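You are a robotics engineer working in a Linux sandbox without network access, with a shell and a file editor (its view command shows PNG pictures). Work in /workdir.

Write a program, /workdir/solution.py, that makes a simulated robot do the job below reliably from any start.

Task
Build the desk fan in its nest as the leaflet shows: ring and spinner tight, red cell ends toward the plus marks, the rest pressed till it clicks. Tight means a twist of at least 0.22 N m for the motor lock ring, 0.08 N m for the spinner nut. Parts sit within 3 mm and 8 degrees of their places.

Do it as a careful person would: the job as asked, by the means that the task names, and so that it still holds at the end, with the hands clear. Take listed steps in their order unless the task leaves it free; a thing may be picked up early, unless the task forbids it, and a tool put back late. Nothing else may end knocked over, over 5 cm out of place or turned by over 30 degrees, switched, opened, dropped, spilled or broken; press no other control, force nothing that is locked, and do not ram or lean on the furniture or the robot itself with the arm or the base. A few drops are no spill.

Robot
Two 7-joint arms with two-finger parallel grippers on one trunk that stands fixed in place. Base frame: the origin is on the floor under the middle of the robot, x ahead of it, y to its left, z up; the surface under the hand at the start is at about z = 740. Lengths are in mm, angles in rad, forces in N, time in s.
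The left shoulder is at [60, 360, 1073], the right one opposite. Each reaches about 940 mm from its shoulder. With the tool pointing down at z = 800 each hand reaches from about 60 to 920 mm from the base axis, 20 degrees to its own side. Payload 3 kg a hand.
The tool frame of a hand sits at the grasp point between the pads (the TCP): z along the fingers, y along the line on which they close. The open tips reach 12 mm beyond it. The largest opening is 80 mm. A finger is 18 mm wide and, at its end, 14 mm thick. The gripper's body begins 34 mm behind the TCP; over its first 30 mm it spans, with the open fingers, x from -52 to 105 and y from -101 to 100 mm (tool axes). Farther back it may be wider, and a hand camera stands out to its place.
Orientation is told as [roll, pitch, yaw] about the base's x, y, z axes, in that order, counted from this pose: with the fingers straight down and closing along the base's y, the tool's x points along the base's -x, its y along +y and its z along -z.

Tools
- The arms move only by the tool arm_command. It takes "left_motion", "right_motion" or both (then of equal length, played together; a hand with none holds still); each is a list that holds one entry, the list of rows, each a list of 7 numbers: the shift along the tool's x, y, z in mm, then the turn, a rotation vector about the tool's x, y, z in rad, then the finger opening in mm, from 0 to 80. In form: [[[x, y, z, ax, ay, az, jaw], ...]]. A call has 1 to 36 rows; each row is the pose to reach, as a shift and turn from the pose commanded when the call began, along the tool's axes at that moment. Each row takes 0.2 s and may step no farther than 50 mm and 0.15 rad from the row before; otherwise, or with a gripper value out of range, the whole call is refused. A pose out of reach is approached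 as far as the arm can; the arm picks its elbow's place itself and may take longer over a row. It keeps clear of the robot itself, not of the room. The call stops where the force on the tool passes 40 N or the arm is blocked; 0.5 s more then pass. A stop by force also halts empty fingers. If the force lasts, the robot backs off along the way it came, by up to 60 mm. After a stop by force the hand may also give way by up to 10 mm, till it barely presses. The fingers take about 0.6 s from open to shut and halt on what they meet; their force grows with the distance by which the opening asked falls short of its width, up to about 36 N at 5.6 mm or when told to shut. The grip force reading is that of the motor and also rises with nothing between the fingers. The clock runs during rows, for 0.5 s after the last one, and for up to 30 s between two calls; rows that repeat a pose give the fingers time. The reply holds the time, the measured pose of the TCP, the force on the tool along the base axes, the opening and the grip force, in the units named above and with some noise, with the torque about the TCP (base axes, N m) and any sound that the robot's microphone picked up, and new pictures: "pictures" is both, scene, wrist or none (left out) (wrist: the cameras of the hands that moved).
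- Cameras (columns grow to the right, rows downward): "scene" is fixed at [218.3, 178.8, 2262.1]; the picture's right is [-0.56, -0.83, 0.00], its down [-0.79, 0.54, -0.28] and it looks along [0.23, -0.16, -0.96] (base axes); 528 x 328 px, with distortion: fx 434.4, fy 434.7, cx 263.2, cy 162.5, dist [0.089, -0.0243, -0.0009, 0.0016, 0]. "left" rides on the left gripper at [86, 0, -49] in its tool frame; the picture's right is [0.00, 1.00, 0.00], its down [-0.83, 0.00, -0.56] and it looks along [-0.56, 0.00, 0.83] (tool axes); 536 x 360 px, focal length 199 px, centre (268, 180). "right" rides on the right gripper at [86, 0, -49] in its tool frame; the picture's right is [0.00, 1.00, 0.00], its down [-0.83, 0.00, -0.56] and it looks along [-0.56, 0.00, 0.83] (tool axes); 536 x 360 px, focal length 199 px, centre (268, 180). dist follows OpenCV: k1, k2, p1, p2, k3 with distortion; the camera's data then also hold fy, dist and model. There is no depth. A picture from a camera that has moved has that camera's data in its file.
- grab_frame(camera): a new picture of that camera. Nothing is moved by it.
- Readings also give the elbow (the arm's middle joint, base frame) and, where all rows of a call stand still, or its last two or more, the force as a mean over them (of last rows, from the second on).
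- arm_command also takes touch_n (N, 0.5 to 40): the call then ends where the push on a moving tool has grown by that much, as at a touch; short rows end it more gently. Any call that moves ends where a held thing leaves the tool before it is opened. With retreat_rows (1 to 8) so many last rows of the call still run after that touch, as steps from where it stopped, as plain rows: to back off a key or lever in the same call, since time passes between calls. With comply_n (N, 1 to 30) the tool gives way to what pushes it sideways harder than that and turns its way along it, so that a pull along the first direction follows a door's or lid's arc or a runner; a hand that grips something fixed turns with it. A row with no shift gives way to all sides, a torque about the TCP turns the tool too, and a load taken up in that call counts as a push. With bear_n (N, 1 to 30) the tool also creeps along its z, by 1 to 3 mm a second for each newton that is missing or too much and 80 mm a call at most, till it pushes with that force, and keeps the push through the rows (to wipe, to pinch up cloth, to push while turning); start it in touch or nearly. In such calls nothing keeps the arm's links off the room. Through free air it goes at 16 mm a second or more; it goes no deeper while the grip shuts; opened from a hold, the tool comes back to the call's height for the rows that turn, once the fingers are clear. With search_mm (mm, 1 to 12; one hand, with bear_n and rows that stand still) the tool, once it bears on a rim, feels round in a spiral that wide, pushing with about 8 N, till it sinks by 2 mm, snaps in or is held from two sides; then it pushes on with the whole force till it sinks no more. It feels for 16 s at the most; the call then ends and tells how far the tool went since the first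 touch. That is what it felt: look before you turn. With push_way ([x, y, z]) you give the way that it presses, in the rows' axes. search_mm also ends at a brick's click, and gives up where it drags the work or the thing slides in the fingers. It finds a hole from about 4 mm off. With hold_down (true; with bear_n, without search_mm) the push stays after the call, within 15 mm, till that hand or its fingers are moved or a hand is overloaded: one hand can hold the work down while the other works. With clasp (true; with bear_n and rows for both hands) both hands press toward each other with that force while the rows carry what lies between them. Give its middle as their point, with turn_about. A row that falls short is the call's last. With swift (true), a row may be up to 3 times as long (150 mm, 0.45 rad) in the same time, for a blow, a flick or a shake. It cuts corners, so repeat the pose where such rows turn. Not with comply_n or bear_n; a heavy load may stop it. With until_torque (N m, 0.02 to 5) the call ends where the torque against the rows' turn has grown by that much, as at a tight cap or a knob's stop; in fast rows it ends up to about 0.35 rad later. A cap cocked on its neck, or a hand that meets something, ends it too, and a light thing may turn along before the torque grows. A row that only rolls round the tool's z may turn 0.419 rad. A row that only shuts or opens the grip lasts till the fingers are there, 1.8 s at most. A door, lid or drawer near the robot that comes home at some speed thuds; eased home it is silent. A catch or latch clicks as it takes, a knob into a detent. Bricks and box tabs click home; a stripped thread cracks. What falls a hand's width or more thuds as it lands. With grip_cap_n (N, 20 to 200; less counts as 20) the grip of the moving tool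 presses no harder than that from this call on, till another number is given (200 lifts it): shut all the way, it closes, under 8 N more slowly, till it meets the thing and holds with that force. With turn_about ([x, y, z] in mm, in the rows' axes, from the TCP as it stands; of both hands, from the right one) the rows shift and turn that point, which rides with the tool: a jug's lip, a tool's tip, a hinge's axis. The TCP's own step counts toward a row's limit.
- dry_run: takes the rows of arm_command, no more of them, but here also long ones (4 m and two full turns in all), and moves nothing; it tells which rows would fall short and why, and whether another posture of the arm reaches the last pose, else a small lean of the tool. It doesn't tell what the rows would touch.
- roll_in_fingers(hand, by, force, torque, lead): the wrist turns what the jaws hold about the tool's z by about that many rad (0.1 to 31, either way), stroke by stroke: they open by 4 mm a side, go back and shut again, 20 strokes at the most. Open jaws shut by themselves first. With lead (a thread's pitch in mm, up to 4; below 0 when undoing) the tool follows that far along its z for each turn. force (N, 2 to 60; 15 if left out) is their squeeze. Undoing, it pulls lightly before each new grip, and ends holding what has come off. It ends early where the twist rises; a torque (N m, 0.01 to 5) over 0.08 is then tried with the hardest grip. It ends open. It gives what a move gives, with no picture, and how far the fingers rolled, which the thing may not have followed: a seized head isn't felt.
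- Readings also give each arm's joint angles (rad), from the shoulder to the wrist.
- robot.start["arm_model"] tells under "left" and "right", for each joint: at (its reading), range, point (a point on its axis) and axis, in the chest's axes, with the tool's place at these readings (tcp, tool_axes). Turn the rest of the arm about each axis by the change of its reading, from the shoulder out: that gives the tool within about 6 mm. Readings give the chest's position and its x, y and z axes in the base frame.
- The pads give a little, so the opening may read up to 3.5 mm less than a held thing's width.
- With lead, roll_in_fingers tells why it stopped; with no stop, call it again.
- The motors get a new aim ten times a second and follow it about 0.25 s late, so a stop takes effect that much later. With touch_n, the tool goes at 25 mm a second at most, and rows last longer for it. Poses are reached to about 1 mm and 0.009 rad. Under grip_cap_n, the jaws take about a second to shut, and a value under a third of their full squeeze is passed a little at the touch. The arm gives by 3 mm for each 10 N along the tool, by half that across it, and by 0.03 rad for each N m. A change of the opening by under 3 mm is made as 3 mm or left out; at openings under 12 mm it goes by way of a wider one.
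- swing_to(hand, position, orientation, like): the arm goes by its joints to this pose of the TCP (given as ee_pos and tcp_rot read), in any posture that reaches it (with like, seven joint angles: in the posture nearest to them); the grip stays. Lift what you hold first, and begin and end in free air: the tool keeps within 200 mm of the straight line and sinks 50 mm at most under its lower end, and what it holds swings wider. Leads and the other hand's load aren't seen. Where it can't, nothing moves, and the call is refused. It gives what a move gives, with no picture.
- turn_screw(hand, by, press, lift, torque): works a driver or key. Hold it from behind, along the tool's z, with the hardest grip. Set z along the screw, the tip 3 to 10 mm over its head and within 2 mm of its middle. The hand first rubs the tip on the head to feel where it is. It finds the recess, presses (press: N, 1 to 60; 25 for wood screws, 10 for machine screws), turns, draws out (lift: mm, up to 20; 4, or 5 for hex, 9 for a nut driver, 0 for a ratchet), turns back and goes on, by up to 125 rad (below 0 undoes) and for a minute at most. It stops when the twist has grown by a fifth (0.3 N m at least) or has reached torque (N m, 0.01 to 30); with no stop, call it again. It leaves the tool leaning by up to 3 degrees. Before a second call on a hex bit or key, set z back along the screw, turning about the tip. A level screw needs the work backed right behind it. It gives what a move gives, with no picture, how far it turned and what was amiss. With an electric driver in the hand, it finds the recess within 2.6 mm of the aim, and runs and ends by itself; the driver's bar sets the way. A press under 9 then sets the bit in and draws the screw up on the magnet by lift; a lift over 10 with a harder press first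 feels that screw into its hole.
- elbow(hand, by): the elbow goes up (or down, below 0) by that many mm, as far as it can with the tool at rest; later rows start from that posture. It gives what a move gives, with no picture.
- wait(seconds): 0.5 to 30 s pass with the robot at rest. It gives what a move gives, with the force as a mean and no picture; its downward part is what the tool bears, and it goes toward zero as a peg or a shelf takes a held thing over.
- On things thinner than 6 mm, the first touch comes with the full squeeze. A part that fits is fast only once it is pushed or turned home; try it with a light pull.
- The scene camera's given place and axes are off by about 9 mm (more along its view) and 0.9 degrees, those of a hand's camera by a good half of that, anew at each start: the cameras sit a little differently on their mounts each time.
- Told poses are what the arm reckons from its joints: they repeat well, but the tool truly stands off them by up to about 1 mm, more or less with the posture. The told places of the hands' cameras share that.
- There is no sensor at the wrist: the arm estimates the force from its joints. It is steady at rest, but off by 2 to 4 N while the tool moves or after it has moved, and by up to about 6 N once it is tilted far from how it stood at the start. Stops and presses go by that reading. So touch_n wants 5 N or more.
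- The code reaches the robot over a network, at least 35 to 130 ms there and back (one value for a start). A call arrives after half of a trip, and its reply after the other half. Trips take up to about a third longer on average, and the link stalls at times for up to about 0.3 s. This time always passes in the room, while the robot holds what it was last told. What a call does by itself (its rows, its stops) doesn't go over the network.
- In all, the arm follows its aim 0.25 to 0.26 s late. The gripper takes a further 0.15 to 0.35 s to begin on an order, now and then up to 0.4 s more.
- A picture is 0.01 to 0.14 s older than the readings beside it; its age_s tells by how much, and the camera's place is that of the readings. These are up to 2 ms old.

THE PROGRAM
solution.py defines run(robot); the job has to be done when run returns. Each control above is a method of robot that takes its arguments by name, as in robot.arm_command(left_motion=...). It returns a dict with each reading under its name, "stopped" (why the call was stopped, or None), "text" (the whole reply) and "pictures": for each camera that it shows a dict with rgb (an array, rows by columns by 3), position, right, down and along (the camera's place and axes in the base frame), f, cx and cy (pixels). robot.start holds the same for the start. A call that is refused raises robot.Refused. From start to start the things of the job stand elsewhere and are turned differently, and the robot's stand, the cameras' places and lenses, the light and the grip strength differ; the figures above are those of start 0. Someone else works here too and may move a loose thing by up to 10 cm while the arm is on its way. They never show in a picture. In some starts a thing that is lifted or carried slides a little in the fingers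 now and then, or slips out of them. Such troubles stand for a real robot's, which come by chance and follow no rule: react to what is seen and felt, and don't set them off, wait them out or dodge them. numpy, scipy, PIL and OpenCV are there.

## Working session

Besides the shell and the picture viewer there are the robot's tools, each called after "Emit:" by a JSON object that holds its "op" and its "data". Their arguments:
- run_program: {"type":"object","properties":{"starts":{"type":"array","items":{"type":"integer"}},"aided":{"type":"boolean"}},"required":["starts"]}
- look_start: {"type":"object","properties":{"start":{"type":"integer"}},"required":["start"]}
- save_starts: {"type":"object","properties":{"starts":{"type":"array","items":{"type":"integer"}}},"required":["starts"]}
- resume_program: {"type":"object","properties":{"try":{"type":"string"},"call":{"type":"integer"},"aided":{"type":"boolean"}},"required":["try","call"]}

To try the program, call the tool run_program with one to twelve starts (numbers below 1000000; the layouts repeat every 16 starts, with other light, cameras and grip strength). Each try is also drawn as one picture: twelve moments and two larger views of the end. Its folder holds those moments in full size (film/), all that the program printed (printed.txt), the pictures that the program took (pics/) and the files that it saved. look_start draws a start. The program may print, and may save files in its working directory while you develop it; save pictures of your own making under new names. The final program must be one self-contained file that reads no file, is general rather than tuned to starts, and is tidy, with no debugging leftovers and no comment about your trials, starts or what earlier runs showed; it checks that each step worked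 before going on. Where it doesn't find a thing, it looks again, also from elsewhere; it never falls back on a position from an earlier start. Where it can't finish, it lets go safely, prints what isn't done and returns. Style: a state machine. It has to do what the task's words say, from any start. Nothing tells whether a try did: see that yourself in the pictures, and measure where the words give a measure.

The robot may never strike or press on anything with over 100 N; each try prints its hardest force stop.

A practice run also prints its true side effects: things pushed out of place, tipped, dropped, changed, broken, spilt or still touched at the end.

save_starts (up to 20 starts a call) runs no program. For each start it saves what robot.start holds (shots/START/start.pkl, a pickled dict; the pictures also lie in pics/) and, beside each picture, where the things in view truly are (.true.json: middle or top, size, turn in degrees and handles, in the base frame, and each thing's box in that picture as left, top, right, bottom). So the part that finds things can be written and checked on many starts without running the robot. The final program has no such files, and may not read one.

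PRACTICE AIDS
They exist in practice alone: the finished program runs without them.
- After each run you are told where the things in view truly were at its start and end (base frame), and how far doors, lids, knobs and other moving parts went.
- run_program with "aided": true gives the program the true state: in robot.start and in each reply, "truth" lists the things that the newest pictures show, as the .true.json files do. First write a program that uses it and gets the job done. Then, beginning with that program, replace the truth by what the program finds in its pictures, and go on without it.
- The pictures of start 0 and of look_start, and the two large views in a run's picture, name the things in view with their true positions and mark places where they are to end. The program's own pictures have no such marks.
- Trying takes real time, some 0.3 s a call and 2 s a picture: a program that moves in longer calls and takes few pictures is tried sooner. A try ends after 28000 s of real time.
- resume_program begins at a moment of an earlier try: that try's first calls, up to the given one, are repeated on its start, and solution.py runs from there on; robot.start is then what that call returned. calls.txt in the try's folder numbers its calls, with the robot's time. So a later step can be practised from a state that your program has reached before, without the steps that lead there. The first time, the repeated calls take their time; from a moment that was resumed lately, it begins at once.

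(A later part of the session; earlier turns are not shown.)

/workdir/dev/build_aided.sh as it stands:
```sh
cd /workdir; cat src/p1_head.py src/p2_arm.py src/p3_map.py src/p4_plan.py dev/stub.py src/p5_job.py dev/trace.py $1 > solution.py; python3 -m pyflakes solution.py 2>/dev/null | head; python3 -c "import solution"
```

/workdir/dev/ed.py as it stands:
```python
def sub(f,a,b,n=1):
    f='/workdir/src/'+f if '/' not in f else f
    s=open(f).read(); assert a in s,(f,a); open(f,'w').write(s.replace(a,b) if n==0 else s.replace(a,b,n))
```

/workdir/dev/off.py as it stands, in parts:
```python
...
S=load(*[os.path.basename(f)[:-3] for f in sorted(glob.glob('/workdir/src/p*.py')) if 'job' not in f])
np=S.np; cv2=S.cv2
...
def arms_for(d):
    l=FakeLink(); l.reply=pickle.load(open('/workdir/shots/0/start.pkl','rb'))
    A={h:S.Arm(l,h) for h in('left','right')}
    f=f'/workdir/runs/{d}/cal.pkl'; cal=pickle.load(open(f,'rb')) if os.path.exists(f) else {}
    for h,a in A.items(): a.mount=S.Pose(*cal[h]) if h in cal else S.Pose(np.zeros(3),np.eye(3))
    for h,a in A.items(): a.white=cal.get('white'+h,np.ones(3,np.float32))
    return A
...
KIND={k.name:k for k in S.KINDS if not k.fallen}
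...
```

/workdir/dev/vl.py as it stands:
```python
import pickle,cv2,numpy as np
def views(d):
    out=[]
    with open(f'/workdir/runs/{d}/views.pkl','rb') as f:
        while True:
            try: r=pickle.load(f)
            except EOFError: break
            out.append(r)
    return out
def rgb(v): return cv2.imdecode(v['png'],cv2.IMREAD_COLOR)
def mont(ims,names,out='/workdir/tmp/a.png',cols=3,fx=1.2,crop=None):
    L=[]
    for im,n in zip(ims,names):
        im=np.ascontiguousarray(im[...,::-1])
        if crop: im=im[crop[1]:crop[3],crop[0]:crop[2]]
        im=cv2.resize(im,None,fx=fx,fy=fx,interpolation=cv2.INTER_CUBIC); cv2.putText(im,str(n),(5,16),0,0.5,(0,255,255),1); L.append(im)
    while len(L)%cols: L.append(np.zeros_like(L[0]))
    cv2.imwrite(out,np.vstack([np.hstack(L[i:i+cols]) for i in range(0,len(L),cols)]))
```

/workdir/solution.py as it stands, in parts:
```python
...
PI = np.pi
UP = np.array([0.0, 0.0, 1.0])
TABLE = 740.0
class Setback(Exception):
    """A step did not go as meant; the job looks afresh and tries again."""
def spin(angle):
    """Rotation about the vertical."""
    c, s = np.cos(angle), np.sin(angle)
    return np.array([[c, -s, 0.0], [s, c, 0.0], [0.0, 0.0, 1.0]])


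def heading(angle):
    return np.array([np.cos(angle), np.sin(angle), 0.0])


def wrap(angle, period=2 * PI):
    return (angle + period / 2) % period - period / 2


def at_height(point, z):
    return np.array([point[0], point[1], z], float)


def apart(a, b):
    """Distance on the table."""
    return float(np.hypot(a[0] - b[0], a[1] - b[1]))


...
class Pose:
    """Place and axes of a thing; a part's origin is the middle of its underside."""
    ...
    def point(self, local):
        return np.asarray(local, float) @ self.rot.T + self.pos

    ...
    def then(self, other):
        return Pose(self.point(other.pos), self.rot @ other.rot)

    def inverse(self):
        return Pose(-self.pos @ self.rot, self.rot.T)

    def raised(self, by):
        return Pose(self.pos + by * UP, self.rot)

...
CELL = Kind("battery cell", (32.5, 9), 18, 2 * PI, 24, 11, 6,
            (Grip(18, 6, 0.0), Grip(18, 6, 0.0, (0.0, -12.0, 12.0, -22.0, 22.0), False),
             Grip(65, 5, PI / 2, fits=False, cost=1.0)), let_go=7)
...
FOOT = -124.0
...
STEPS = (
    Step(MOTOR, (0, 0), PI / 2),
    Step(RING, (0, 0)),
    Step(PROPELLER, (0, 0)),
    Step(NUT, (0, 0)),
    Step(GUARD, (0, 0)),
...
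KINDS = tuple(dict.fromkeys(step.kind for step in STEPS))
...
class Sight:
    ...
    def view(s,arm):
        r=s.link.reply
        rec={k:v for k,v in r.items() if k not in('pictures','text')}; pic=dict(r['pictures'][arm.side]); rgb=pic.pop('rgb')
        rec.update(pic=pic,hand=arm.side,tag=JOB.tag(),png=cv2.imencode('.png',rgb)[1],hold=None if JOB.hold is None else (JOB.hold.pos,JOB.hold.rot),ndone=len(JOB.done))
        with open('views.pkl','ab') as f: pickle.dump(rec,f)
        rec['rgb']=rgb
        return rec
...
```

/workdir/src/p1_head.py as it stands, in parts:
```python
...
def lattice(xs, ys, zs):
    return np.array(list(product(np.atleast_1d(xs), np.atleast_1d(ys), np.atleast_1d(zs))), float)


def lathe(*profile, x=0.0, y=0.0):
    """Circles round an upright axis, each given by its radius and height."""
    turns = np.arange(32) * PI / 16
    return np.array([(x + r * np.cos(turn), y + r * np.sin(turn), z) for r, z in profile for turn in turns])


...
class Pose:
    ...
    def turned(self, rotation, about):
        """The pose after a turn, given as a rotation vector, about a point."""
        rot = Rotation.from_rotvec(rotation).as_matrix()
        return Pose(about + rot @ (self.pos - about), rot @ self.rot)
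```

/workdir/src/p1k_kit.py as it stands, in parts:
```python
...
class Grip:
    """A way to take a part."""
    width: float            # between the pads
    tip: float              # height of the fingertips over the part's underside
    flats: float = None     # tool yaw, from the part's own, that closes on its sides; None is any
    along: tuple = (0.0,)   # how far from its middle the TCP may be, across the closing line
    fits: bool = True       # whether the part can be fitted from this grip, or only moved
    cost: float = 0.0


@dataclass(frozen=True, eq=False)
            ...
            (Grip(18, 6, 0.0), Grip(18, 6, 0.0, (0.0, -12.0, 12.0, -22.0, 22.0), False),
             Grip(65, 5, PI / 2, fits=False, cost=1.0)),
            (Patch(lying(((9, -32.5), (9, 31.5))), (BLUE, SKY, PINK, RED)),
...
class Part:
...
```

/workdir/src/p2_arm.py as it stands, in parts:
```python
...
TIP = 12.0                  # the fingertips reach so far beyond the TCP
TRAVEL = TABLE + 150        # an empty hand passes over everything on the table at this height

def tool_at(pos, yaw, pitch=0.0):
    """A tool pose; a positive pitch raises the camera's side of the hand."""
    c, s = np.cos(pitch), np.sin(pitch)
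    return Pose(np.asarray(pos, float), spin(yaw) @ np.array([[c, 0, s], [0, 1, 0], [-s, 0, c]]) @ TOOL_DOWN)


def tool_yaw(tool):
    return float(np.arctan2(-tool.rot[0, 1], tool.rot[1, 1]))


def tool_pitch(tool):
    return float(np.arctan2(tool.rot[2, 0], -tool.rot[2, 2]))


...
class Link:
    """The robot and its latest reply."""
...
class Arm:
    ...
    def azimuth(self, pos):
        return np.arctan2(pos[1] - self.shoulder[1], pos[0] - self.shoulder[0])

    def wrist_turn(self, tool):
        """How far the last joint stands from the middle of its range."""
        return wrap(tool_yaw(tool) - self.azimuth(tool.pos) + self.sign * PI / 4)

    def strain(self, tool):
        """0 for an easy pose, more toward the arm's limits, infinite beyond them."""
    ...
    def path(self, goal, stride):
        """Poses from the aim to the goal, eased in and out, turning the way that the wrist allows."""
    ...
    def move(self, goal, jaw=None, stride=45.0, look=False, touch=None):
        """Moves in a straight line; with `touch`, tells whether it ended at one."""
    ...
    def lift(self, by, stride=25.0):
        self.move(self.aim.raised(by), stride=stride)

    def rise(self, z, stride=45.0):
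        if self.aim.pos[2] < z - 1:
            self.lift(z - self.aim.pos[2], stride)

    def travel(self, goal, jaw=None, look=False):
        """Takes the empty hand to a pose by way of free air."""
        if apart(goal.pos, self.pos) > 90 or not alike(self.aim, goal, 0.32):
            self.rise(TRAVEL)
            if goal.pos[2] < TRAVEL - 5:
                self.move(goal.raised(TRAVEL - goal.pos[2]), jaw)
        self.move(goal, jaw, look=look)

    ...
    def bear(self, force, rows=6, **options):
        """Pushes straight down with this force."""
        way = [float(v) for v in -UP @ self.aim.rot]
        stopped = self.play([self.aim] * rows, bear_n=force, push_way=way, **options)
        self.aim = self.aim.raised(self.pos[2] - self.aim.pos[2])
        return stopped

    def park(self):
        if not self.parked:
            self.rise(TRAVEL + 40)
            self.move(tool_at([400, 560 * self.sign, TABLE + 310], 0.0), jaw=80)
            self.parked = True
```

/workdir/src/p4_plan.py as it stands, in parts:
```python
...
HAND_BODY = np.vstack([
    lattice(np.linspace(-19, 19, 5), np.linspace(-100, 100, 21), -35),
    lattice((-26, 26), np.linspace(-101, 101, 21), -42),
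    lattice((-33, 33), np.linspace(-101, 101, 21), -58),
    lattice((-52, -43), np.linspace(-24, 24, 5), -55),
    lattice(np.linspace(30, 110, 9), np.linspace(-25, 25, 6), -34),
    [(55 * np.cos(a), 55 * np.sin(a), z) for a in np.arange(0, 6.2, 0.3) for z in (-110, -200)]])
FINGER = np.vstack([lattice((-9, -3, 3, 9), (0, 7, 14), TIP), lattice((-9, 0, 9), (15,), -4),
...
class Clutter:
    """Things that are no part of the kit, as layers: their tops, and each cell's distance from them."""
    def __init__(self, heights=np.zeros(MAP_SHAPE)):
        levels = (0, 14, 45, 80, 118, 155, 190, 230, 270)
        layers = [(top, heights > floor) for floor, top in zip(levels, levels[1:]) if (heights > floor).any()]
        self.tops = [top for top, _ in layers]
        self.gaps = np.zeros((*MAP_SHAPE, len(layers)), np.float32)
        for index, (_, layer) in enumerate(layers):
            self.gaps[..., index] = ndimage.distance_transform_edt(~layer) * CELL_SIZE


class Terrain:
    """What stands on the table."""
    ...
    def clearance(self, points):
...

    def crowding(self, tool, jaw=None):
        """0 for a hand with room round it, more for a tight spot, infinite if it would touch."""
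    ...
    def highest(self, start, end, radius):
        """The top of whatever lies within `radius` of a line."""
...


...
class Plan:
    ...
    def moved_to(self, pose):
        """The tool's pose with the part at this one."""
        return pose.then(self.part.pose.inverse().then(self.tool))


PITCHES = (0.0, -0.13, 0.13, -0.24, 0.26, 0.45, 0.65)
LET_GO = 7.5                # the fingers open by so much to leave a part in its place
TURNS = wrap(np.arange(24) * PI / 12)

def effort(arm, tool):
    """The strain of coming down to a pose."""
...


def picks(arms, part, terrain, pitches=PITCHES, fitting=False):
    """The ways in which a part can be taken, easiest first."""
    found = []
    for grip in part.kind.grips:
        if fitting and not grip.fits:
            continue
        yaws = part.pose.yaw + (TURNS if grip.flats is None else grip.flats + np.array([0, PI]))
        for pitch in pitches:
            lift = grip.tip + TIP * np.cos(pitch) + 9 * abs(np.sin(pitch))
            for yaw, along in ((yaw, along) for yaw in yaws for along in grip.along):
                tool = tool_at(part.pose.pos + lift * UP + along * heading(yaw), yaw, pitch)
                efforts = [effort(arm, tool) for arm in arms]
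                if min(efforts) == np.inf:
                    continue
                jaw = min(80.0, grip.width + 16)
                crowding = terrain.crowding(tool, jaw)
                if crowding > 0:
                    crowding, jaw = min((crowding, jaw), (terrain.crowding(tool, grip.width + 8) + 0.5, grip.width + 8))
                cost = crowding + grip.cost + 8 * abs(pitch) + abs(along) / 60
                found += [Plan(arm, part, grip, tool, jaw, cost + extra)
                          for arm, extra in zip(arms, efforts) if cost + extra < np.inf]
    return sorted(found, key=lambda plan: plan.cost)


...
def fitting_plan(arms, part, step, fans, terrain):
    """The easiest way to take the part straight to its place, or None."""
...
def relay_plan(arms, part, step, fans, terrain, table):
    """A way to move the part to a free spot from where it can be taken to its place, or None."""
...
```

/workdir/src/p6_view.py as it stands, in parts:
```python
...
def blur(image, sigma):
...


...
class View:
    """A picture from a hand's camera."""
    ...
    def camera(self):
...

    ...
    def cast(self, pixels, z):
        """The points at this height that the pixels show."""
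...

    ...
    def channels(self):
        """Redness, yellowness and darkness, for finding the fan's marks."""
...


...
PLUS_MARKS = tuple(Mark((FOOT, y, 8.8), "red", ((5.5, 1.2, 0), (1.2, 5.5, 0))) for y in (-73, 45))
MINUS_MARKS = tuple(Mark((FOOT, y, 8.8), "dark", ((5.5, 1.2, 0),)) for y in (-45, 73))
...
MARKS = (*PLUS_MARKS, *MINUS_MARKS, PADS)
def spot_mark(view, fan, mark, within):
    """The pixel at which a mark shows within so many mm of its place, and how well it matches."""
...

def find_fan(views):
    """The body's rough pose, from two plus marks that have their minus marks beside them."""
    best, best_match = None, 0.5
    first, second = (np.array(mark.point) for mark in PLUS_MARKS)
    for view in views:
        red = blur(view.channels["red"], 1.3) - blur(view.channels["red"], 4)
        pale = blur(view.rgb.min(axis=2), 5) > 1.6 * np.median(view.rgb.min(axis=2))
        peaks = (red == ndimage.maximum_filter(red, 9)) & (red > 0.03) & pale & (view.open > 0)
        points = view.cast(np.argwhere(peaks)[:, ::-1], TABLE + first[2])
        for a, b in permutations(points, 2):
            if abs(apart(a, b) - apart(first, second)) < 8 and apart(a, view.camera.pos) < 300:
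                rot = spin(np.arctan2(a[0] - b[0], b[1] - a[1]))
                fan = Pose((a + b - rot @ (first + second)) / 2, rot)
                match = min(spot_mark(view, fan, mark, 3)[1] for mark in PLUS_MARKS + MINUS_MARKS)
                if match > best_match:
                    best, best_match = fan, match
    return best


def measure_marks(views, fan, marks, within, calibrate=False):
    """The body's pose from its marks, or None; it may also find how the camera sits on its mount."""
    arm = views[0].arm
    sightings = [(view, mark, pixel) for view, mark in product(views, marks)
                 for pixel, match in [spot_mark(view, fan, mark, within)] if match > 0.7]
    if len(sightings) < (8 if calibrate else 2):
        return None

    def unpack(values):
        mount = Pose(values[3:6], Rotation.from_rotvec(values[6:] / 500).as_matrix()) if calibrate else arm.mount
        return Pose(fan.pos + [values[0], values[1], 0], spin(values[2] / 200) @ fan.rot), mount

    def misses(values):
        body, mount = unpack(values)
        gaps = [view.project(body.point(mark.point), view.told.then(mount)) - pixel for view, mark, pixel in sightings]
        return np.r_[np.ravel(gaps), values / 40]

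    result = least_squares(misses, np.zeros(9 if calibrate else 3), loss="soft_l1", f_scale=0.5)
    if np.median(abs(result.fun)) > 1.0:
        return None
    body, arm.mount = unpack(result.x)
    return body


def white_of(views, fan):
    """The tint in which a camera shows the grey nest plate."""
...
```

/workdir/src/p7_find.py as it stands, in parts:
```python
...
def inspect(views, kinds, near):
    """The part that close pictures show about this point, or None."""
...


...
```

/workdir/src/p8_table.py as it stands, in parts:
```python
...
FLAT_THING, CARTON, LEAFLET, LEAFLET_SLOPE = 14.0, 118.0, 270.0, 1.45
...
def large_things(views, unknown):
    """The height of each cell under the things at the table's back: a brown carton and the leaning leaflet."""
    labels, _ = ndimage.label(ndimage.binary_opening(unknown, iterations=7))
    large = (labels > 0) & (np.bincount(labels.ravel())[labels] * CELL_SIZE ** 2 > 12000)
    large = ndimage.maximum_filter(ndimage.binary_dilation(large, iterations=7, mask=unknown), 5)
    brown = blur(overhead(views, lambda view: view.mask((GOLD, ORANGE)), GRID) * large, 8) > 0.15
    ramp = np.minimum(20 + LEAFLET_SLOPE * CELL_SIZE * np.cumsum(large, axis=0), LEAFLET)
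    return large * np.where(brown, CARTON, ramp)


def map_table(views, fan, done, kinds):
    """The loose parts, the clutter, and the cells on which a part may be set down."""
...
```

```bash
cd /workdir && git mv src/p5_job.py src/p9_job.py 2>/dev/null || mv src/p5_job.py src/p9_job.py; cat > src/p9_job.py <<'EOF'
# ---------------------------------------------------------------------------------------------
# The job
# ---------------------------------------------------------------------------------------------

class State(Enum):
    LOCATE = auto()         # find the fan's body
    CALIBRATE = auto()      # find how each hand's camera sits, from the body's marks
    SURVEY = auto()         # map the table
    CHOOSE = auto()         # plan the next part's grip
    MEASURE = auto()        # see where the body now stands in its nest
    APPROACH = auto()       # see the part from close by
    PICK = auto()
    CARRY = auto()
    SET_DOWN = auto()       # put it on the table, for another grip
    INSERT = auto()
    SCREW = auto()
    PRESS = auto()          # press it home and feel that it is there
    RECOVER = auto()
    FINISH = auto()


OVERVIEW = 290.0            # the hand passes over the leaflet at this height
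MOST_SETBACKS = 6           # in one step
CALIBRATION_LOOKS = (       # wrist turn, pitch, distance beyond the foot's middle, height
    (0.0, 0.0, 70, 150), (0.0, 0.0, -20, 75), (1.1, 0.0, 20, 110), (2.2, 0.0, -10, 75), (2.2, 0.0, 60, 140),
    (-1.1, 0.0, 20, 110), (-2.2, 0.0, 60, 140), (-2.2, 0.0, -10, 75))
PROBES = (np.zeros(3), *(reach * heading(2 * PI * (index + reach) / count)
                         for reach, count in ((1.2, 6), (2.3, 10)) for index in range(count)))


class Job:
    def __init__(self, robot):
        self.link = Link(robot)
        self.arms = [Arm(self.link, side) for side in ("left", "right")]
        self.fans = {}          # the body's pose, as each arm reckons it
        self.calibrated = False
        self.parts, self.clutter, self.table = [], Clutter(), None
        self.done = []
        self.plan = None
        self.hold = None        # the held part's pose in the tool's frame
        self.grasp = None       # the picture taken when it was gripped
        self.measurer = None    # the arm that has seen the body since it was last touched
        self.dropped = set()    # the names of parts that may have fallen over
        self.doubted = []       # places where a close look did not bear out the survey
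        self.surveys = self.setbacks = 0

    @property
    def step(self):
        return STEPS[len(self.done)]

    @property
    def fan(self):
        return self.fans[self.arms[0]]

    def run(self):
        state = State.LOCATE
        while state is not State.FINISH:
            try:
                state = getattr(self, state.name.lower())()
            except Setback as setback:
                print(f"{self.step.kind.name}: {setback}")
                self.setbacks += 1
                state = State.RECOVER if self.setbacks <= MOST_SETBACKS + 2 else State.FINISH
        self.finish()

    # Looking

    def use(self, arm):
        for other in self.arms:
            if other is not arm:
                other.park()
        return arm

    def terrain(self, without=None):
        return Terrain(self.clutter, self.fan, self.done, [part for part in self.parts if part is not without])

    def kinds(self, names):
        return [kind for kind in KINDS if kind.name in names and (not kind.fallen or kind.name in self.dropped)]

    def look(self, arm, target, yaw, pitch, ahead, height):
        """A picture, if one can be had, with the TCP `height` over the target and up to `ahead` beyond it."""
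        terrain = self.terrain()
        for beyond in np.arange(ahead, -120, -10):
            tool = tool_at(target + beyond * heading(yaw) + height * UP, yaw, pitch)
            if arm.strain(tool) + terrain.crowding(tool, 80) < 4:
                arm.travel(tool, 80, look=True)
                return [View(arm)]
        return []

    def locate(self):
        for arm, (x, y) in product(self.arms, ((540, 80), (640, 240), (450, -60))):
            self.use(arm).move(tool_at([x, y * arm.sign, TABLE + OVERVIEW], 0.0, 0.3), jaw=80, look=True)
            fan = find_fan(View(arm))
            if fan:
                self.fans = dict.fromkeys(self.arms, fan)
                return State.CALIBRATE
        raise Setback("the fan's body is nowhere to be seen")

    def calibrate(self):
        for arm in self.arms:
            self.use(arm)
            fan, views = self.fan, []
            foot = fan.point([FOOT, 0, 0])
            for turn, *stance in CALIBRATION_LOOKS:
                views += self.look(arm, foot, arm.easy_yaw(foot) + turn, *stance)
            views += self.look(arm, fan.pos, fan.yaw, 0.45, 30, 120)
            for marks, within in ((PLUS_MARKS, 20), (MARKS, 4), (MARKS, 2)):
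                fan = measure_marks(views, fan, marks, within, calibrate=True)
                if fan is None:
                    raise Setback(f"the {arm.side} camera does not show the body's marks")
            self.fans[arm], arm.white = fan, white_of(views, fan)
        self.calibrated = True
        return State.SURVEY

    def survey(self):
        shift = 60 * min(self.surveys, 1) * heading(2.4 * self.surveys)
        self.surveys += 1
        views = []
        for arm in sorted(self.arms, key=lambda arm: arm.parked):
            self.use(arm).rise(TABLE + OVERVIEW - 70)
            for x, y in ((-200, 120), (0, 120), (0, 400), (-200, 400)):
                views += self.look(arm, self.fan.pos + shift + [x, y * arm.sign, 0], 0.0, 0.3, 0, OVERVIEW)
        names = {step.kind.name for step in STEPS[len(self.done):]} | {HOLDER.name}
        self.parts, self.clutter, self.table = map_table(views, self.fan, self.done, self.kinds(names))
        return State.CHOOSE

    def measure(self):
        """The body has some play in its nest, so its marks are seen afresh, from the yaw of the step."""
        plan = self.plan
        arm, fan = plan.arm, self.fans[plan.arm]
        filled = [step.place[1] for step in self.done if step.kind is CELL]
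        marks = [mark for mark in PLUS_MARKS + MINUS_MARKS if all(abs(mark.point[1] - y) > 33 for y in filled)]
        if marks:
            views = self.look(arm, fan.point([FOOT, 0, 0]), tool_yaw(plan.moved_to(plan.goal)), 0.0, 20, 120)
            shift = (measure_marks(views, fan, marks, 3) or fan).then(fan.inverse())
            self.fans = {other: shift.then(pose) for other, pose in self.fans.items()}
            plan.goal = shift.then(plan.goal)
        self.measurer = arm
        return State.APPROACH

    def approach(self):
        plan = self.plan
        arm, part = plan.arm, plan.part
        was, kind = part.pose, part.kind
        height = max(kind.tall + 32, self.terrain().highest(was.pos, was.pos, 60) + 25)
        views = self.look(arm, was.pos, tool_yaw(plan.tool), tool_pitch(plan.tool), 60, height + 10)
        arm.travel(plan.tool.raised(TABLE + height - plan.tool.pos[2]), 80, look=True)
        found = inspect(views + [View(arm)], self.kinds({kind.name}), was.pos)
        if found is None:
            self.doubted.append(was.pos)
            raise Setback("it is not where it was seen")
        turn = wrap(found.pose.yaw - was.yaw, kind.symmetry) if kind.symmetry else 0.0
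        if found.kind is not kind or abs(turn) > 0.2:
            part.kind, part.pose = found.kind, found.pose
            return State.CHOOSE
        pose = Pose(found.pose.pos, spin(turn) @ was.rot)
        plan.tool, part.pose = plan.moved_to(pose), pose
        return State.PICK if self.terrain(without=part).crowding(plan.tool, plan.jaw) < np.inf else State.CHOOSE

    # Planning

    def choose(self):
        step = self.step
        parts = [part for part in self.parts if part.kind.name == step.kind.name]
        if not parts:
            raise Setback("it is nowhere to be seen")
        parts.sort(key=lambda part: (any(apart(part.pose.pos, spot) < 8 for spot in self.doubted), -part.evidence))
        wanted = sum(other.kind is step.kind for other in STEPS[len(self.done):])
        place = self.fan.point([*step.place, 0])
        for part in sorted(parts[:wanted], key=lambda part: apart(part.pose.pos, place)):
            self.plan = best_plan(self.arms, part, step, self.fans, self.terrain(without=part), self.table)
            if self.plan:
                arm = self.use(self.plan.arm)
                return State.MEASURE if self.plan.final and arm is not self.measurer else State.APPROACH
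        raise Setback("no hand can take it")

    # Handling

    def pick(self):
        plan = self.plan
        arm, part, grip = plan.arm, plan.part, plan.grip
        arm.move(plan.tool.raised(part.kind.tall - grip.tip + 6), plan.jaw, stride=20)
        for above in (5, 0):
            if arm.move(plan.tool.raised(above), stride=5, touch=12):
                raise Setback("the fingers met something on their way down")
        arm.grip(0, look=True)
        if abs(arm.opening + 1 - grip.width) > 2.5:
            raise Setback(f"the fingers shut to {arm.opening:.0f} mm, not on the part")
        # The pads have drawn the part to their middle, and squared it if it has flat sides.
        tool = arm.pose
        along = heading(tool_yaw(tool))
        pos = at_height(tool.pos + along * (along @ (part.pose.pos - tool.pos)), part.pose.pos[2])
        turn = 0 if grip.flats is None else tool_yaw(tool) - tool_yaw(plan.tool)
        self.hold = tool.inverse().then(Pose(pos, spin(turn) @ part.pose.rot))
        self.grasp = View(arm)
        return State.CARRY

    def lower(self, height, **how):
        """Brings the held part this far over its goal."""
        return self.plan.arm.move(self.plan.goal.raised(height).then(self.hold.inverse()), **how)

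    def height(self):
        """How far the held part is over its goal."""
        return self.plan.arm.pose.point(self.hold.pos)[2] - self.plan.goal.pos[2]

    def carry(self):
        plan = self.plan
        arm, part = plan.arm, plan.part
        start = arm.pose.point(self.hold.pos)
        terrain = self.terrain(without=part)
        hand = arm.pose.point(HAND_BODY)[:, 2].min() - start[2]
        clear = max(terrain.highest(start, plan.goal.pos, part.kind.radius + 25) + 12,
                    terrain.highest(start, plan.goal.pos, 125) + 18 - hand, start[2] - TABLE + 15)
        arm.lift(TABLE + clear - start[2], stride=20)
        self.lower(TABLE + clear - plan.goal.pos[2], stride=35)
        return State.INSERT if plan.final else State.SET_DOWN

    def let_go(self, wider):
        arm = self.plan.arm
        arm.grip(self.plan.grip.width + wider)
        self.hold = None
        arm.lift(30, stride=12)

    def set_down(self):
        self.lower(7, stride=15)
        self.lower(-3, stride=2, touch=6)
        self.let_go(min(16, self.plan.jaw - self.plan.grip.width))
        self.plan.part.pose = self.plan.goal
        return State.CHOOSE

    def insert(self):
        plan, step = self.plan, self.step
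        arm, place, rim = plan.arm, plan.goal, step.rim - step.seat
        self.lower(rim + 14, stride=15)
        self.lower(rim + 7, stride=5, look=True)
        View(arm)
        self.link.clicks, self.measurer = 0, None
        for offset in PROBES:
            plan.goal = Pose(place.pos + offset, place.rot)
            self.lower(rim + 2.5, stride=5)
            if not step.thread:
                self.lower(7 if step.kind is CELL else 0, stride=2.5, touch=7)
            arm.bear(min(step.push, 8), rows=10 if step.thread else 6)
            if self.height() < rim - 1.3:
                if step.thread:
                    return State.SCREW
                if step.push > 8:
                    arm.bear(step.push, rows=8)
                if self.height() < rim - 2.5:
                    self.let_go(LET_GO)
                    return State.PRESS
            self.lower(rim + 2.5, stride=5)
        raise Setback("it does not go into its place")

    def screw(self):
        plan = self.plan
        arm = plan.arm
        lead, torque, squeeze = self.step.thread
        centre = plan.goal.then(self.hold.inverse())
        self.hold = None
        stops = 0
        for _ in range(10):
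            stopped = arm.call("roll_in_fingers", hand=arm.side, by=3 * PI, force=squeeze, torque=torque, lead=lead)
            arm.jaw = plan.grip.width + 13
            if stopped and "twist" not in stopped:
                raise Setback(stopped)
            stops += bool(stopped)
            if stops == 2:
                arm.lift(30, stride=12)
                return State.PRESS
            arm.move(centre.raised(arm.pos[2] - centre.pos[2]))
        raise Setback("it does not get tight")

    def press(self):
        plan, step = self.plan, self.step
        arm, fan = plan.arm, self.fans[plan.arm]
        terrain = self.terrain(without=plan.part)
        for side in (1, -1, 1):
            spot = fan.point([step.place[0], step.place[1] + side * step.beside, step.seat + step.kind.tall])
            tool = pressing_pose(arm, spot, (tool_yaw(arm.aim), fan.yaw), terrain)
            arm.travel(tool.raised(step.rim - step.seat + 8 if step.straddle else 22), jaw=step.straddle)
            arm.move(tool.raised(9), stride=7)
            arm.bear(8, rows=10)
            if not step.thread and -3 < arm.pos[2] - tool.pos[2] < step.rim - step.seat - 1.5:
                arm.bear(30, rows=8)
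            high = arm.pos[2] - tool.pos[2]
            arm.lift(30, stride=12)
            if high < -2.5:
                raise Setback("it is not in its place")
            if high < 2 and (self.link.clicks > 0 or not step.click):
                return self.accomplish()
        raise Setback(f"pressed, it stands {high:.1f} mm too high" if high >= 2 else "it does not click")

    def accomplish(self):
        self.parts.remove(self.plan.part)
        self.done.append(self.step)
        self.plan, self.setbacks = None, 0
        return State.FINISH if len(self.done) == len(STEPS) else State.CHOOSE

    # Setbacks and the end

    def recover(self):
        plan = self.plan
        if self.hold is not None and plan.arm.opening > plan.grip.width - 4:
            plan.goal, plan.final = plan.part.pose, False
            self.carry()
            self.set_down()
        elif self.hold is not None:
            self.dropped.add(plan.part.kind.name)
        self.hold = self.plan = None
        for arm in self.arms:
            arm.withdraw()
        if self.setbacks > MOST_SETBACKS:
            return State.FINISH
        return State.SURVEY if self.calibrated else State.LOCATE

    def finish(self):
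        for arm in self.arms:
            try:
                if self.hold is not None and arm is self.plan.arm:
                    arm.bear(5, rows=24)
                arm.withdraw()
                arm.park()
            except Setback as setback:
                print(setback)
        missing = [step.kind.name for step in STEPS[len(self.done):]]
        print("Not done: " + ", ".join(missing) if missing else "The fan is built.")


def run(robot):
    Job(robot).run()
EOF
python3 - <<'EOF'
import sys; sys.path.insert(0,'dev')
from ed import sub
f='p2_arm.py'
sub(f,'''    def wrist_turn(self, tool):
        """How far the last joint stands from the middle of its range."""
        return wrap(tool_yaw(tool) - self.azimuth(tool.pos) + self.sign * PI / 4)
''','''    def easy_yaw(self, pos):
        """The tool's yaw at which the last joint stands in the middle of its range."""
        return self.azimuth(pos) - self.sign * PI / 4

    def wrist_turn(self, tool):
        return wrap(tool_yaw(tool) - self.easy_yaw(tool.pos))
''')
sub(f,'''    def park(self):''','''    def withdraw(self):
        """Lets go, rises to free air and takes an easy posture there."""
        if not self.parked:
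            self.grip(self.opening + LET_GO)
            self.lift(max(0, TRAVEL - self.aim.pos[2]) / 2)
            self.park()
            self.call("swing_to", hand=self.side, position=self.pos.tolist(), orientation=[0, 0, 0], like=self.home)
            self.parked = True

    def park(self):''')
sub(f,"TRAVEL = TABLE","LET_GO = 7.5                # the fingers open by so much to leave a part in its place\nTRAVEL = TABLE")
sub('p4_plan.py',"LET_GO = 7.5                # the fingers open by so much to leave a part in its place\n","")
f='p6_view.py'
s=open('src/'+f).read()
a=s.index('def find_fan'); b=s.index('def measure_marks')
s=s[:a]+'''def find_fan(view):
    """The body's rough pose, from two plus marks that have their minus marks beside them, or None."""
    first, second = (np.array(mark.point) for mark in PLUS_MARKS)
    red = blur(view.channels["red"], 1.3) - blur(view.channels["red"], 4)
    pale = blur(view.rgb.min(axis=2), 5) > 1.6 * np.median(view.rgb.min(axis=2))
    peaks = (red == ndimage.maximum_filter(red, 9)) & (red > 0.03) & pale & (view.open > 0)
    best, best_match = None, 0.5
    for a, b in permutations(view.cast(np.argwhere(peaks)[:, ::-1], TABLE + first[2]), 2):
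        if abs(apart(a, b) - apart(first, second)) < 8 and apart(a, view.camera.pos) < 300:
            rot = spin(np.arctan2(a[0] - b[0], b[1] - a[1]))
            fan = Pose((a + b - rot @ (first + second)) / 2, rot)
            match = min(spot_mark(view, fan, mark, 3)[1] for mark in PLUS_MARKS + MINUS_MARKS)
            if match > best_match:
                best, best_match = fan, match
    return best


'''+s[b:]
open('src/'+f,'w').write(s+'\n\n')
sub(f,'''    arm = views[0].arm
    sightings''','''    sightings''')
sub(f,'''        return None

    def unpack''','''        return None
    arm = views[0].arm

    def unpack''')
sub(f,"values / 40]","values / (40 if calibrate else 3)]")
open('src/p4_plan.py','a').write('''def best_plan(arms, part, step, fans, terrain, table):
    """The part goes straight to its place, unless it is much easier by way of a free spot."""
    plan = fitting_plan(arms, part, step, fans, terrain)
    if plan is None or plan.cost > 7:
        relay = relay_plan(arms, part, step, fans, terrain, table)
        if relay and (plan is None or relay.cost + 4 < plan.cost):
            return relay
    return plan


def pressing_pose(arm, spot, yaws, terrain):
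    """The easiest pose in which the fingertips, or their lower edge, lie on a spot."""
    tools = []
    for yaw, pitch in product(yaws, PITCHES[:5]):
        rot = tool_at(spot, yaw, pitch).rot
        tools.append(Pose(spot - rot @ [-8 * np.sign(pitch), 0, TIP], rot))
    return min(tools, key=lambda tool: effort(arm, tool) + terrain.crowding(tool) + 12 * abs(tool_pitch(tool))
               + 0.2 * abs(arm.wrist_turn(tool) - arm.wrist_turn(arm.aim)))


''')
EOF
tail -30 src/p4_plan.py | head -12
cat > dev/trace.py <<'EOF'


import sys, time, traceback, pickle
_call=Link.call
def call(self,control,**a):
    try: return _call(self,control,**a)
    finally:
        r=self.reply; h=a.get('hand') or ('left' if 'left_motion' in a else 'right')
        o={k:v for k,v in a.items() if not k.endswith('_motion') and k not in('hand','push_way','like','position','orientation')}
        n=len(a[h+'_motion'][0]) if h+'_motion' in a else 0
        extra=[l for l in r['text'].split('\n') if not l.startswith(('left_','right_','chest','clock','stops so','truth')) and 'joints allow' not in l and 'picture' not in l]
        JOB.ncall+=1
        with open('trace.txt','a') as f:
            print(f"{JOB.ncall} {JOB.tag()} {h[0]} t={r['clock']} n={n} {o or ''} p={r[h+'_ee_pos']} r={r[h+'_tcp_rot']} F={r[h+'_ft_force']} Tz={r[h+'_torque'][2]} w={r[h+'_grip_width']} q3={r[h+'_joint angles'][2]}"
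                  +(f" H={JOB.height():.1f}" if JOB.hold is not None and JOB.plan else ''),' | '.join(extra)[:400],file=f)
Link.call=call
_vinit=View.__init__
def vinit(s,arm):
    _vinit(s,arm); r=arm.link.reply
    rec={k:v for k,v in r.items() if k not in('pictures','text')}; pic=dict(r['pictures'][arm.side]); rgb=pic.pop('rgb')
    rec.update(pic=pic,hand=arm.side,tag=JOB.tag(),png=cv2.imencode('.png',rgb)[1],hold=None if JOB.hold is None else (JOB.hold.pos,JOB.hold.rot),ndone=len(JOB.done),ncall=JOB.ncall,
               fan=(JOB.fans[arm].pos,JOB.fans[arm].rot) if JOB.fans else None,part=JOB.plan and (JOB.plan.part.pose.pos,JOB.plan.part.pose.rot))
    with open('views.pkl','ab') as f: pickle.dump(rec,f)
View.__init__=vinit
_pp=pressing_pose
def pressing_pose(*a):
    t=_pp(*a); JOB.note('press at',np.round(t.pos,1),f'yaw {tool_yaw(t):.2f} pitch {tool_pitch(t):.2f}'); return t
class DevJob(Job):
    ncall=0; state='start'
    def tag(s): return f"{s.state}:{s.step.kind.name.replace(' ','_') if len(s.done)<len(STEPS) else 'end'}"
    def note(s,*a):
        with open('trace.txt','a') as f: print('#',*a,file=f)
def _wrapstate(name):
    f=getattr(Job,name)
    def g(s):
        s.state=name; t=time.process_time()
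        try: r=f(s)
        except Setback as e: s.note('SETBACK',name,e); raise
        if name=='choose' and r is not State.FINISH:
            p=s.plan; s.note('plan',p.arm.side,'final' if p.final else 'RELAY',np.round(p.tool.pos),p.grip.width,p.jaw,f'yaw {tool_yaw(p.tool):.2f} pitch {tool_pitch(p.tool):.2f} ->',np.round(p.goal.pos),f'yaw {tool_yaw(p.moved_to(p.goal)):.2f} cost {p.cost:.1f} cpu {time.process_time()-t:.1f}')
        if name=='calibrate':
            cal={}
            for a in s.arms:
                cal[a.side]=(a.mount.pos,a.mount.rot); cal['fan'+a.side]=(s.fans[a].pos,s.fans[a].rot); cal['white'+a.side]=a.white
                s.note('cal',a.side,np.round(s.fans[a].pos,2),round(s.fans[a].yaw,4),np.round(a.mount.pos,1))
            pickle.dump(cal,open('cal.pkl','wb'))
        if name=='measure': a=s.plan.arm; s.note('fan',a.side,np.round(s.fans[a].pos[:2],2),round(s.fans[a].yaw,4),'goal',np.round(s.plan.goal.pos[:2],2))
        if name=='survey': s.note('survey',[(p.kind.name[-6:],p.kind.fallen,*map(int,p.pose.pos[:2]),round(p.evidence,2)) for p in s.parts],f'cpu {time.process_time()-t:.1f}')
        return r
    setattr(DevJob,name,g)
for st in State: _wrapstate(st.name.lower())
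def run(robot):
    global JOB
    JOB=DevJob(robot)
    try: JOB.run()
    except Exception: print(traceback.format_exc()[-900:])
    print('clock',JOB.link.reply['clock'],'calls',JOB.ncall)
EOF
cat > dev/build.sh <<'EOF'
cd /workdir; cat src/p*.py "$@" > solution.py; python3 -m pyflakes solution.py 2>/dev/null | head; python3 -c "import solution"
EOF
sh dev/build.sh dev/trace.py; ls src; python3 -m pyflakes --version
```

```text
                break
            key = round(way.goal.yaw, 2) if kind.symmetry else 0
            if key not in onward:
                onward[key] = fitting_plan(fitters, Part(kind, way.goal), step, fans, terrain)
                if onward[key] and way.cost + onward[key].cost < (best.cost if best else np.inf):
                    best = replace(way, cost=way.cost + onward[key].cost)
        tried += bool(onward)
    return best


def best_plan(arms, part, step, fans, terrain, table):
    """The part goes straight to its place, unless it is much easier by way of a free spot."""
p1_head.py
p1k_kit.py
p1s_steps.py
p2_arm.py
p3_map.py
p4_plan.py
p6_view.py
p7_find.py
p8_table.py
p9_job.py
python3.13: No module named pyflakes
```

```bash
cd /workdir && cat > tmp/t_plan.py <<'EOF'
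import sys; sys.path.insert(0,'dev')
from off import *
A=arms_for('none'); arms=list(A.values())
def load(s,shift=(0,0)):
    fp,P,tops,gaps,table=pickle.load(open(f'tmp/lay_{s}.pkl','rb')); sh=np.array([*shift,0.]); n=(int(shift[0]/2.5),int(shift[1]/2.5))
    c=S.Clutter(); c.tops=tops; c.gaps=np.roll(gaps.astype(np.float32),n,(0,1))
    return S.Pose(fp+sh,np.eye(3)),[S.Part(KIND[n],S.Pose(p+sh,S.spin(y))) for n,p,y in P],c,np.roll(table,n,(0,1))
def sim(fan,parts,c,table):
    fans=dict.fromkeys(arms,fan); done=[]; out=[]; t0=time.time()
    for step in S.STEPS:
        for it in range(4):
            place=fan.point([*step.place,0]); plan=None
            ps=[p for p in parts if p.kind is step.kind][:sum(o.kind is step.kind for o in S.STEPS[len(done):])]
            for part in sorted(ps,key=lambda p:S.apart(p.pose.pos,place)):
                plan=S.best_plan(arms,part,step,fans,S.Terrain(c,fan,done,[p for p in parts if p is not part]),table)
                if plan: break
            if not plan: out.append(f'FAIL {step.kind.name} {np.round(part.pose.pos[:2])} hub {np.round(fan.pos[:2])}'); break
            if plan.final:
                pt=S.tool_pitch(plan.tool)
                if plan.cost>5 or (abs(pt)>0.01 and step.kind is not S.CAP): out.append(f'{step.kind.name[-6:]} c{plan.cost:.1f} p{pt:.2f}')
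                break
            out.append(f'relay {step.kind.name[-6:]} c{plan.cost:.1f} p{S.tool_pitch(plan.tool):.2f}'); part.pose=plan.goal
        else: out.append('LOOP')
        parts.remove(part); done.append(step)
    return out,time.time()-t0
if __name__=='__main__':
    for s in map(int,sys.argv[1:]):
        o,t=sim(*load(s)); print(s,f'{t:.0f}s',*o,sep=' | ',flush=True)
EOF
(python3 -W ignore tmp/t_plan.py 0 1 2 3 4 5 6 7 > tmp/o1.txt &) ; python3 -W ignore tmp/t_plan.py 8 9 10 11 12 13 14 15 > tmp/o2.txt; sleep 20; cat tmp/o1.txt tmp/o2.txt
```

```text
0 | 3s |  cover c3.0 p0.13
1 | 3s | k ring c6.7 p0.00 | relay y cell c2.9 p0.00 |  cover c2.9 p0.13 | d knob c1.4 p0.13
2 | 2s |  cover c3.0 p0.13
3 | 5s | peller c2.0 p-0.24 | relay ng cap c11.8 p0.45 | relay y cell c2.5 p0.00 |  board c7.2 p0.26 |  cover c2.9 p0.13
4 | 2s | relay y cell c2.7 p0.00 |  cover c2.8 p0.13
5 | 4s | relay k ring c4.8 p0.00 | peller c2.0 p-0.24 | relay er nut c1.0 p0.00 |  guard c1.1 p-0.13 |  cover c3.0 p0.13
6 | 2s | y cell c6.5 p0.00 |  cover c2.9 p0.13
7 | 3s | relay k ring c9.6 p-0.24 | relay er nut c0.6 p0.00 | FAIL battery cell [829.  62.] hub [684. 180.] |  cover c2.9 p0.13
8 | 2s |  cover c2.9 p0.13
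9 | 2s | y cell c1.9 p-0.13 |  cover c2.9 p0.13
10 | 2s | relay y cell c1.7 p0.00 | y cell c2.3 p0.13 |  cover c2.9 p0.13
11 | 3s | peller c2.6 p-0.24 | relay ng cap c10.1 p0.26 | relay y cell c1.8 p0.00 |  cover c2.9 p0.13
12 | 2s |  cover c2.9 p0.13
13 | 3s | relay k ring c6.0 p0.00 | peller c2.0 p-0.24 |  board c5.5 p-0.24 |  cover c3.1 p0.13
14 | 3s | peller c2.0 p-0.24 | relay ng cap c9.5 p0.45 |  cover c2.8 p0.13
15 | 2s |  board c2.6 p-0.24 |  cover c2.9 p0.13
```

```bash
cd /workdir && cat > tmp/t_p7.py <<'EOF'
import sys; sys.path.insert(0,'tmp')
from t_plan import *
fan,parts,c,table=load(7)
part=min(parts,key=lambda p:S.apart(p.pose.pos,(829,62))); print(part.kind.name,part.pose.pos,part.pose.yaw)
for n in (0,4,10):
    T=S.Terrain(c,fan,list(S.STEPS[:n]),[p for p in parts if p is not part and n==0])
    P=S.picks(arms,part,T); print(n,len(P),[(p.arm.side,p.grip.width,round(S.tool_yaw(p.tool),2),round(S.tool_pitch(p.tool),2),round(p.cost,1)) for p in P[:4]])
for grip in part.kind.grips[1:]:
  for yaw in part.pose.yaw+grip.flats+np.array([0,S.PI]):
    for pitch in S.PITCHES:
        tool=S.tool_at(part.pose.pos+(grip.tip+12*np.cos(pitch)+9*abs(np.sin(pitch)))*S.UP,yaw,pitch)
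        print(grip.width,round(S.wrap(yaw),2),pitch,[round(S.effort(a,tool),1) for a in arms],[round(a.wrist_turn(tool),1) for a in arms],round(T.clearance(tool.point(S.HAND_BODY)),1))
EOF
python3 -W ignore tmp/t_p7.py
```

```text
battery cell [828.7088725   61.89115421 740.        ] 0.5523571434155146
0 0 []
4 0 []
10 0 []
18 0.55 0.0 [inf, inf] [np.float64(1.7), np.float64(-0.7)] 6.8
18 0.55 -0.13 [inf, inf] [np.float64(1.7), np.float64(-0.7)] 1.6
18 0.55 0.13 [inf, inf] [np.float64(1.7), np.float64(-0.7)] 12.5
18 0.55 -0.24 [inf, inf] [np.float64(1.7), np.float64(-0.7)] 0.0
18 0.55 0.26 [inf, inf] [np.float64(1.7), np.float64(-0.7)] 13.3
18 0.55 0.45 [inf, inf] [np.float64(1.7), np.float64(-0.7)] 5.5
18 0.55 0.65 [inf, inf] [np.float64(1.7), np.float64(-0.7)] 0.0
18 -2.59 0.0 [inf, inf] [np.float64(-1.4), np.float64(2.4)] 0.0
18 -2.59 -0.13 [inf, inf] [np.float64(-1.4), np.float64(2.4)] 0.0
18 -2.59 0.13 [inf, inf] [np.float64(-1.4), np.float64(2.4)] 1.6
18 -2.59 -0.24 [inf, inf] [np.float64(-1.4), np.float64(2.4)] 0.0
18 -2.59 0.26 [inf, inf] [np.float64(-1.4), np.float64(2.4)] 0.0
18 -2.59 0.45 [np.float64(2.4), inf] [np.float64(-1.4), np.float64(2.4)] 0.0
18 -2.59 0.65 [np.float64(0.9), np.float64(inf)] [np.float64(-1.4), np.float64(2.4)] 0.0
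65 2.12 0.0 [inf, inf] [np.float64(-3.0), np.float64(0.8)] 0.0
65 2.12 -0.13 [inf, inf] [np.float64(-3.0), np.float64(0.8)] 0.0
65 2.12 0.13 [inf, inf] [np.float64(-3.0), np.float64(0.8)] 5.0
65 2.12 -0.24 [inf, inf] [np.float64(-3.0), np.float64(0.8)] 0.0
65 2.12 0.26 [inf, inf] [np.float64(-3.0), np.float64(0.8)] 9.0
65 2.12 0.45 [inf, inf] [np.float64(-3.0), np.float64(0.8)] 11.5
65 2.12 0.65 [inf, inf] [np.float64(-3.0), np.float64(0.8)] 11.4
65 -1.02 0.0 [inf, inf] [np.float64(0.1), np.float64(-2.3)] 0.0
65 -1.02 -0.13 [inf, inf] [np.float64(0.1), np.float64(-2.3)] 0.0
65 -1.02 0.13 [inf, inf] [np.float64(0.1), np.float64(-2.3)] 0.0
65 -1.02 -0.24 [np.float64(inf), inf] [np.float64(0.1), np.float64(-2.3)] 0.0
65 -1.02 0.26 [inf, inf] [np.float64(0.1), np.float64(-2.3)] 0.0
65 -1.02 0.45 [inf, inf] [np.float64(0.1), np.float64(-2.3)] 0.0
65 -1.02 0.65 [inf, inf] [np.float64(0.1), np.float64(-2.3)] 0.0
```

```bash
cd /workdir && python3 - <<'EOF'
import sys; sys.path.insert(0,'dev')
from ed import sub
f='p4_plan.py'
sub(f,'''    lattice((-26, 26), np.linspace(-101, 101, 21), -42),
    lattice((-33, 33), np.linspace(-101, 101, 21), -58),
    lattice((-52, -43), np.linspace(-24, 24, 5), -55),
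    lattice(np.linspace(30, 110, 9), np.linspace(-25, 25, 6), -34),
    [(55 * np.cos(a), 55 * np.sin(a), z) for a in np.arange(0, 6.2, 0.3) for z in (-110, -200)]])''','''    lattice((-23, 23), np.linspace(-103, 103, 21), (-42, -75)),
    lattice((-53, -42, -31), np.linspace(-20, 20, 5), -47),
    lattice(np.linspace(30, 104, 9), np.linspace(-18, 18, 5), -44),
    lattice(114, (-18, 0, 18), -68),
    lathe((55, -110), (55, -200))[::2], lathe((94, -122))])''')
sub(f,"levels = (0, 14, 45, 80, 118, 155, 190, 230, 270)","levels = (0, 14, 30, 45, 60, 78, 98, 118, 145, 175, 205, 240, 270)")
sub('p8_table.py',"np.minimum(20 + LEAFLET_SLOPE","np.minimum(5 + LEAFLET_SLOPE")
sub('p1k_kit.py','''    cost: float = 0.0
''','''    cost: float = 0.0
    skew: float = 0.0       # the pads come askew by this angle and turn the part as they shut
''')
sub('p1k_kit.py','''             Grip(65, 5, PI / 2, fits=False, cost=1.0)),''','''             Grip(65, 5, PI / 2, fits=False, cost=1.0),
             *(Grip(18, 6, 0.0, (0.0, -12.0, 12.0), False, 3.0, skew) for skew in (-0.45, 0.45))),''')
sub(f,'''        return pose.then(self.part.pose.inverse().then(self.tool))''','''        squared = self.part.pose.turned(self.grip.skew * UP, self.tool.pos)
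        return pose.then(squared.inverse().then(self.tool))''')
sub(f,"grip.flats + np.array([0, PI]))","grip.flats + grip.skew + np.array([0, PI]))\n        span = grip.width + 25 * abs(grip.skew)")
sub(f,"tool = tool_at(part.pose.pos + lift * UP + along * heading(yaw), yaw, pitch)","tool = tool_at(part.pose.pos + lift * UP + along * heading(yaw - grip.skew), yaw, pitch)")
sub(f,"jaw = min(80.0, grip.width + 16)\n","jaw = min(80.0, span + 16)\n")
sub(f,"(terrain.crowding(tool, grip.width + 8) + 0.5, grip.width + 8))","(terrain.crowding(tool, span + 8) + 0.5, span + 8))")
sub('p9_job.py',"plan.tool, part.pose = plan.moved_to(pose), pose","plan.tool, part.pose = pose.then(was.inverse().then(plan.tool)), pose")
sub('p9_job.py','''        along = heading(tool_yaw(tool))
        pos = at_height(tool.pos + along * (along @ (part.pose.pos - tool.pos)), part.pose.pos[2])
        turn = 0 if grip.flats is None else tool_yaw(tool) - tool_yaw(plan.tool)
        self.hold = tool.inverse().then(Pose(pos, spin(turn) @ part.pose.rot))
''','''        along = heading(tool_yaw(tool))
        turn = 0 if grip.flats is None else wrap(tool_yaw(tool) - part.pose.yaw - grip.flats, PI)
        pose = part.pose.turned(turn * UP, tool.pos)
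        part.pose = Pose(at_height(tool.pos + along * (along @ (pose.pos - tool.pos)), pose.pos[2]), pose.rot)
        self.hold = tool.inverse().then(part.pose)
''')
EOF
python3 -W ignore tmp/t_map.py 011_start2 012_start{0,1,3,5,8,11} >/dev/null & python3 -W ignore tmp/t_map.py 013_start{4,6,7,9,10,12,13,14,15} > /dev/null; wait
cat > tmp/t_stress.py <<'EOF'
import sys; sys.path.insert(0,'tmp')
from t_plan import *
n=bad=0
for s in map(int,sys.argv[1:]):
    fan,parts,c,table=load(s)
    for hx in (535,635,685,735):
        for hy in (-20,80,180):
            sh=(round((hx-fan.pos[0])/2.5)*2.5,round((hy-fan.pos[1])/2.5)*2.5)
            if max(min(S.apart(p.pose.pos+[*sh,0],a.shoulder) for a in arms) for p in parts if p.evidence>0.3 and p.kind is not S.HOLDER and abs(p.pose.pos[1]-fan.pos[1])<560 and p.pose.pos[0]-fan.pos[0]<220)>840: continue
            o,t=sim(*load(s,sh)); n+=1; f=[x for x in o if x.startswith(('FAIL','LOOP'))]; bad+=bool(f)
            if f or t>15: print(s,hx,hy,f'{t:.0f}s',*f,sep=' | ',flush=True)
print(bad,'of',n)
EOF
python3 -W ignore tmp/t_plan.py 7 3 11 14 1 6;  python3 -W ignore tmp/t_stress.py 0 1 2 3 4 5 6 7 > tmp/o1.txt & python3 -W ignore tmp/t_stress.py 8 9 10 11 12 13 14 15 > tmp/o2.txt; wait; cat tmp/o1.txt tmp/o2.txt
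```

```text
7 | 4s | relay k ring c9.2 p-0.24 | relay er nut c0.6 p0.00 | relay y cell c9.2 p0.45 |  cover c2.9 p0.13
3 | 7s | peller c2.0 p-0.24 | relay ng cap c9.7 p0.45 | relay y cell c2.5 p0.00 |  board c7.8 p0.26 |  cover c2.9 p0.13
11 | 3s | peller c2.6 p-0.24 | ng cap c6.5 p0.13 | relay y cell c1.8 p0.00 |  cover c2.9 p0.13
14 | 3s | peller c2.0 p-0.24 | relay ng cap c11.3 p0.45 |  cover c2.8 p0.13
1 | 3s | k ring c6.7 p0.00 | relay y cell c2.9 p0.00 |  cover c2.9 p0.13 | d knob c1.4 p0.13
6 | 2s | y cell c6.5 p0.00 |  cover c2.9 p0.13
0 of 84
0 of 80
```

```bash
cd /workdir && sh dev/build.sh dev/trace.py
```

```text
(no output)
```

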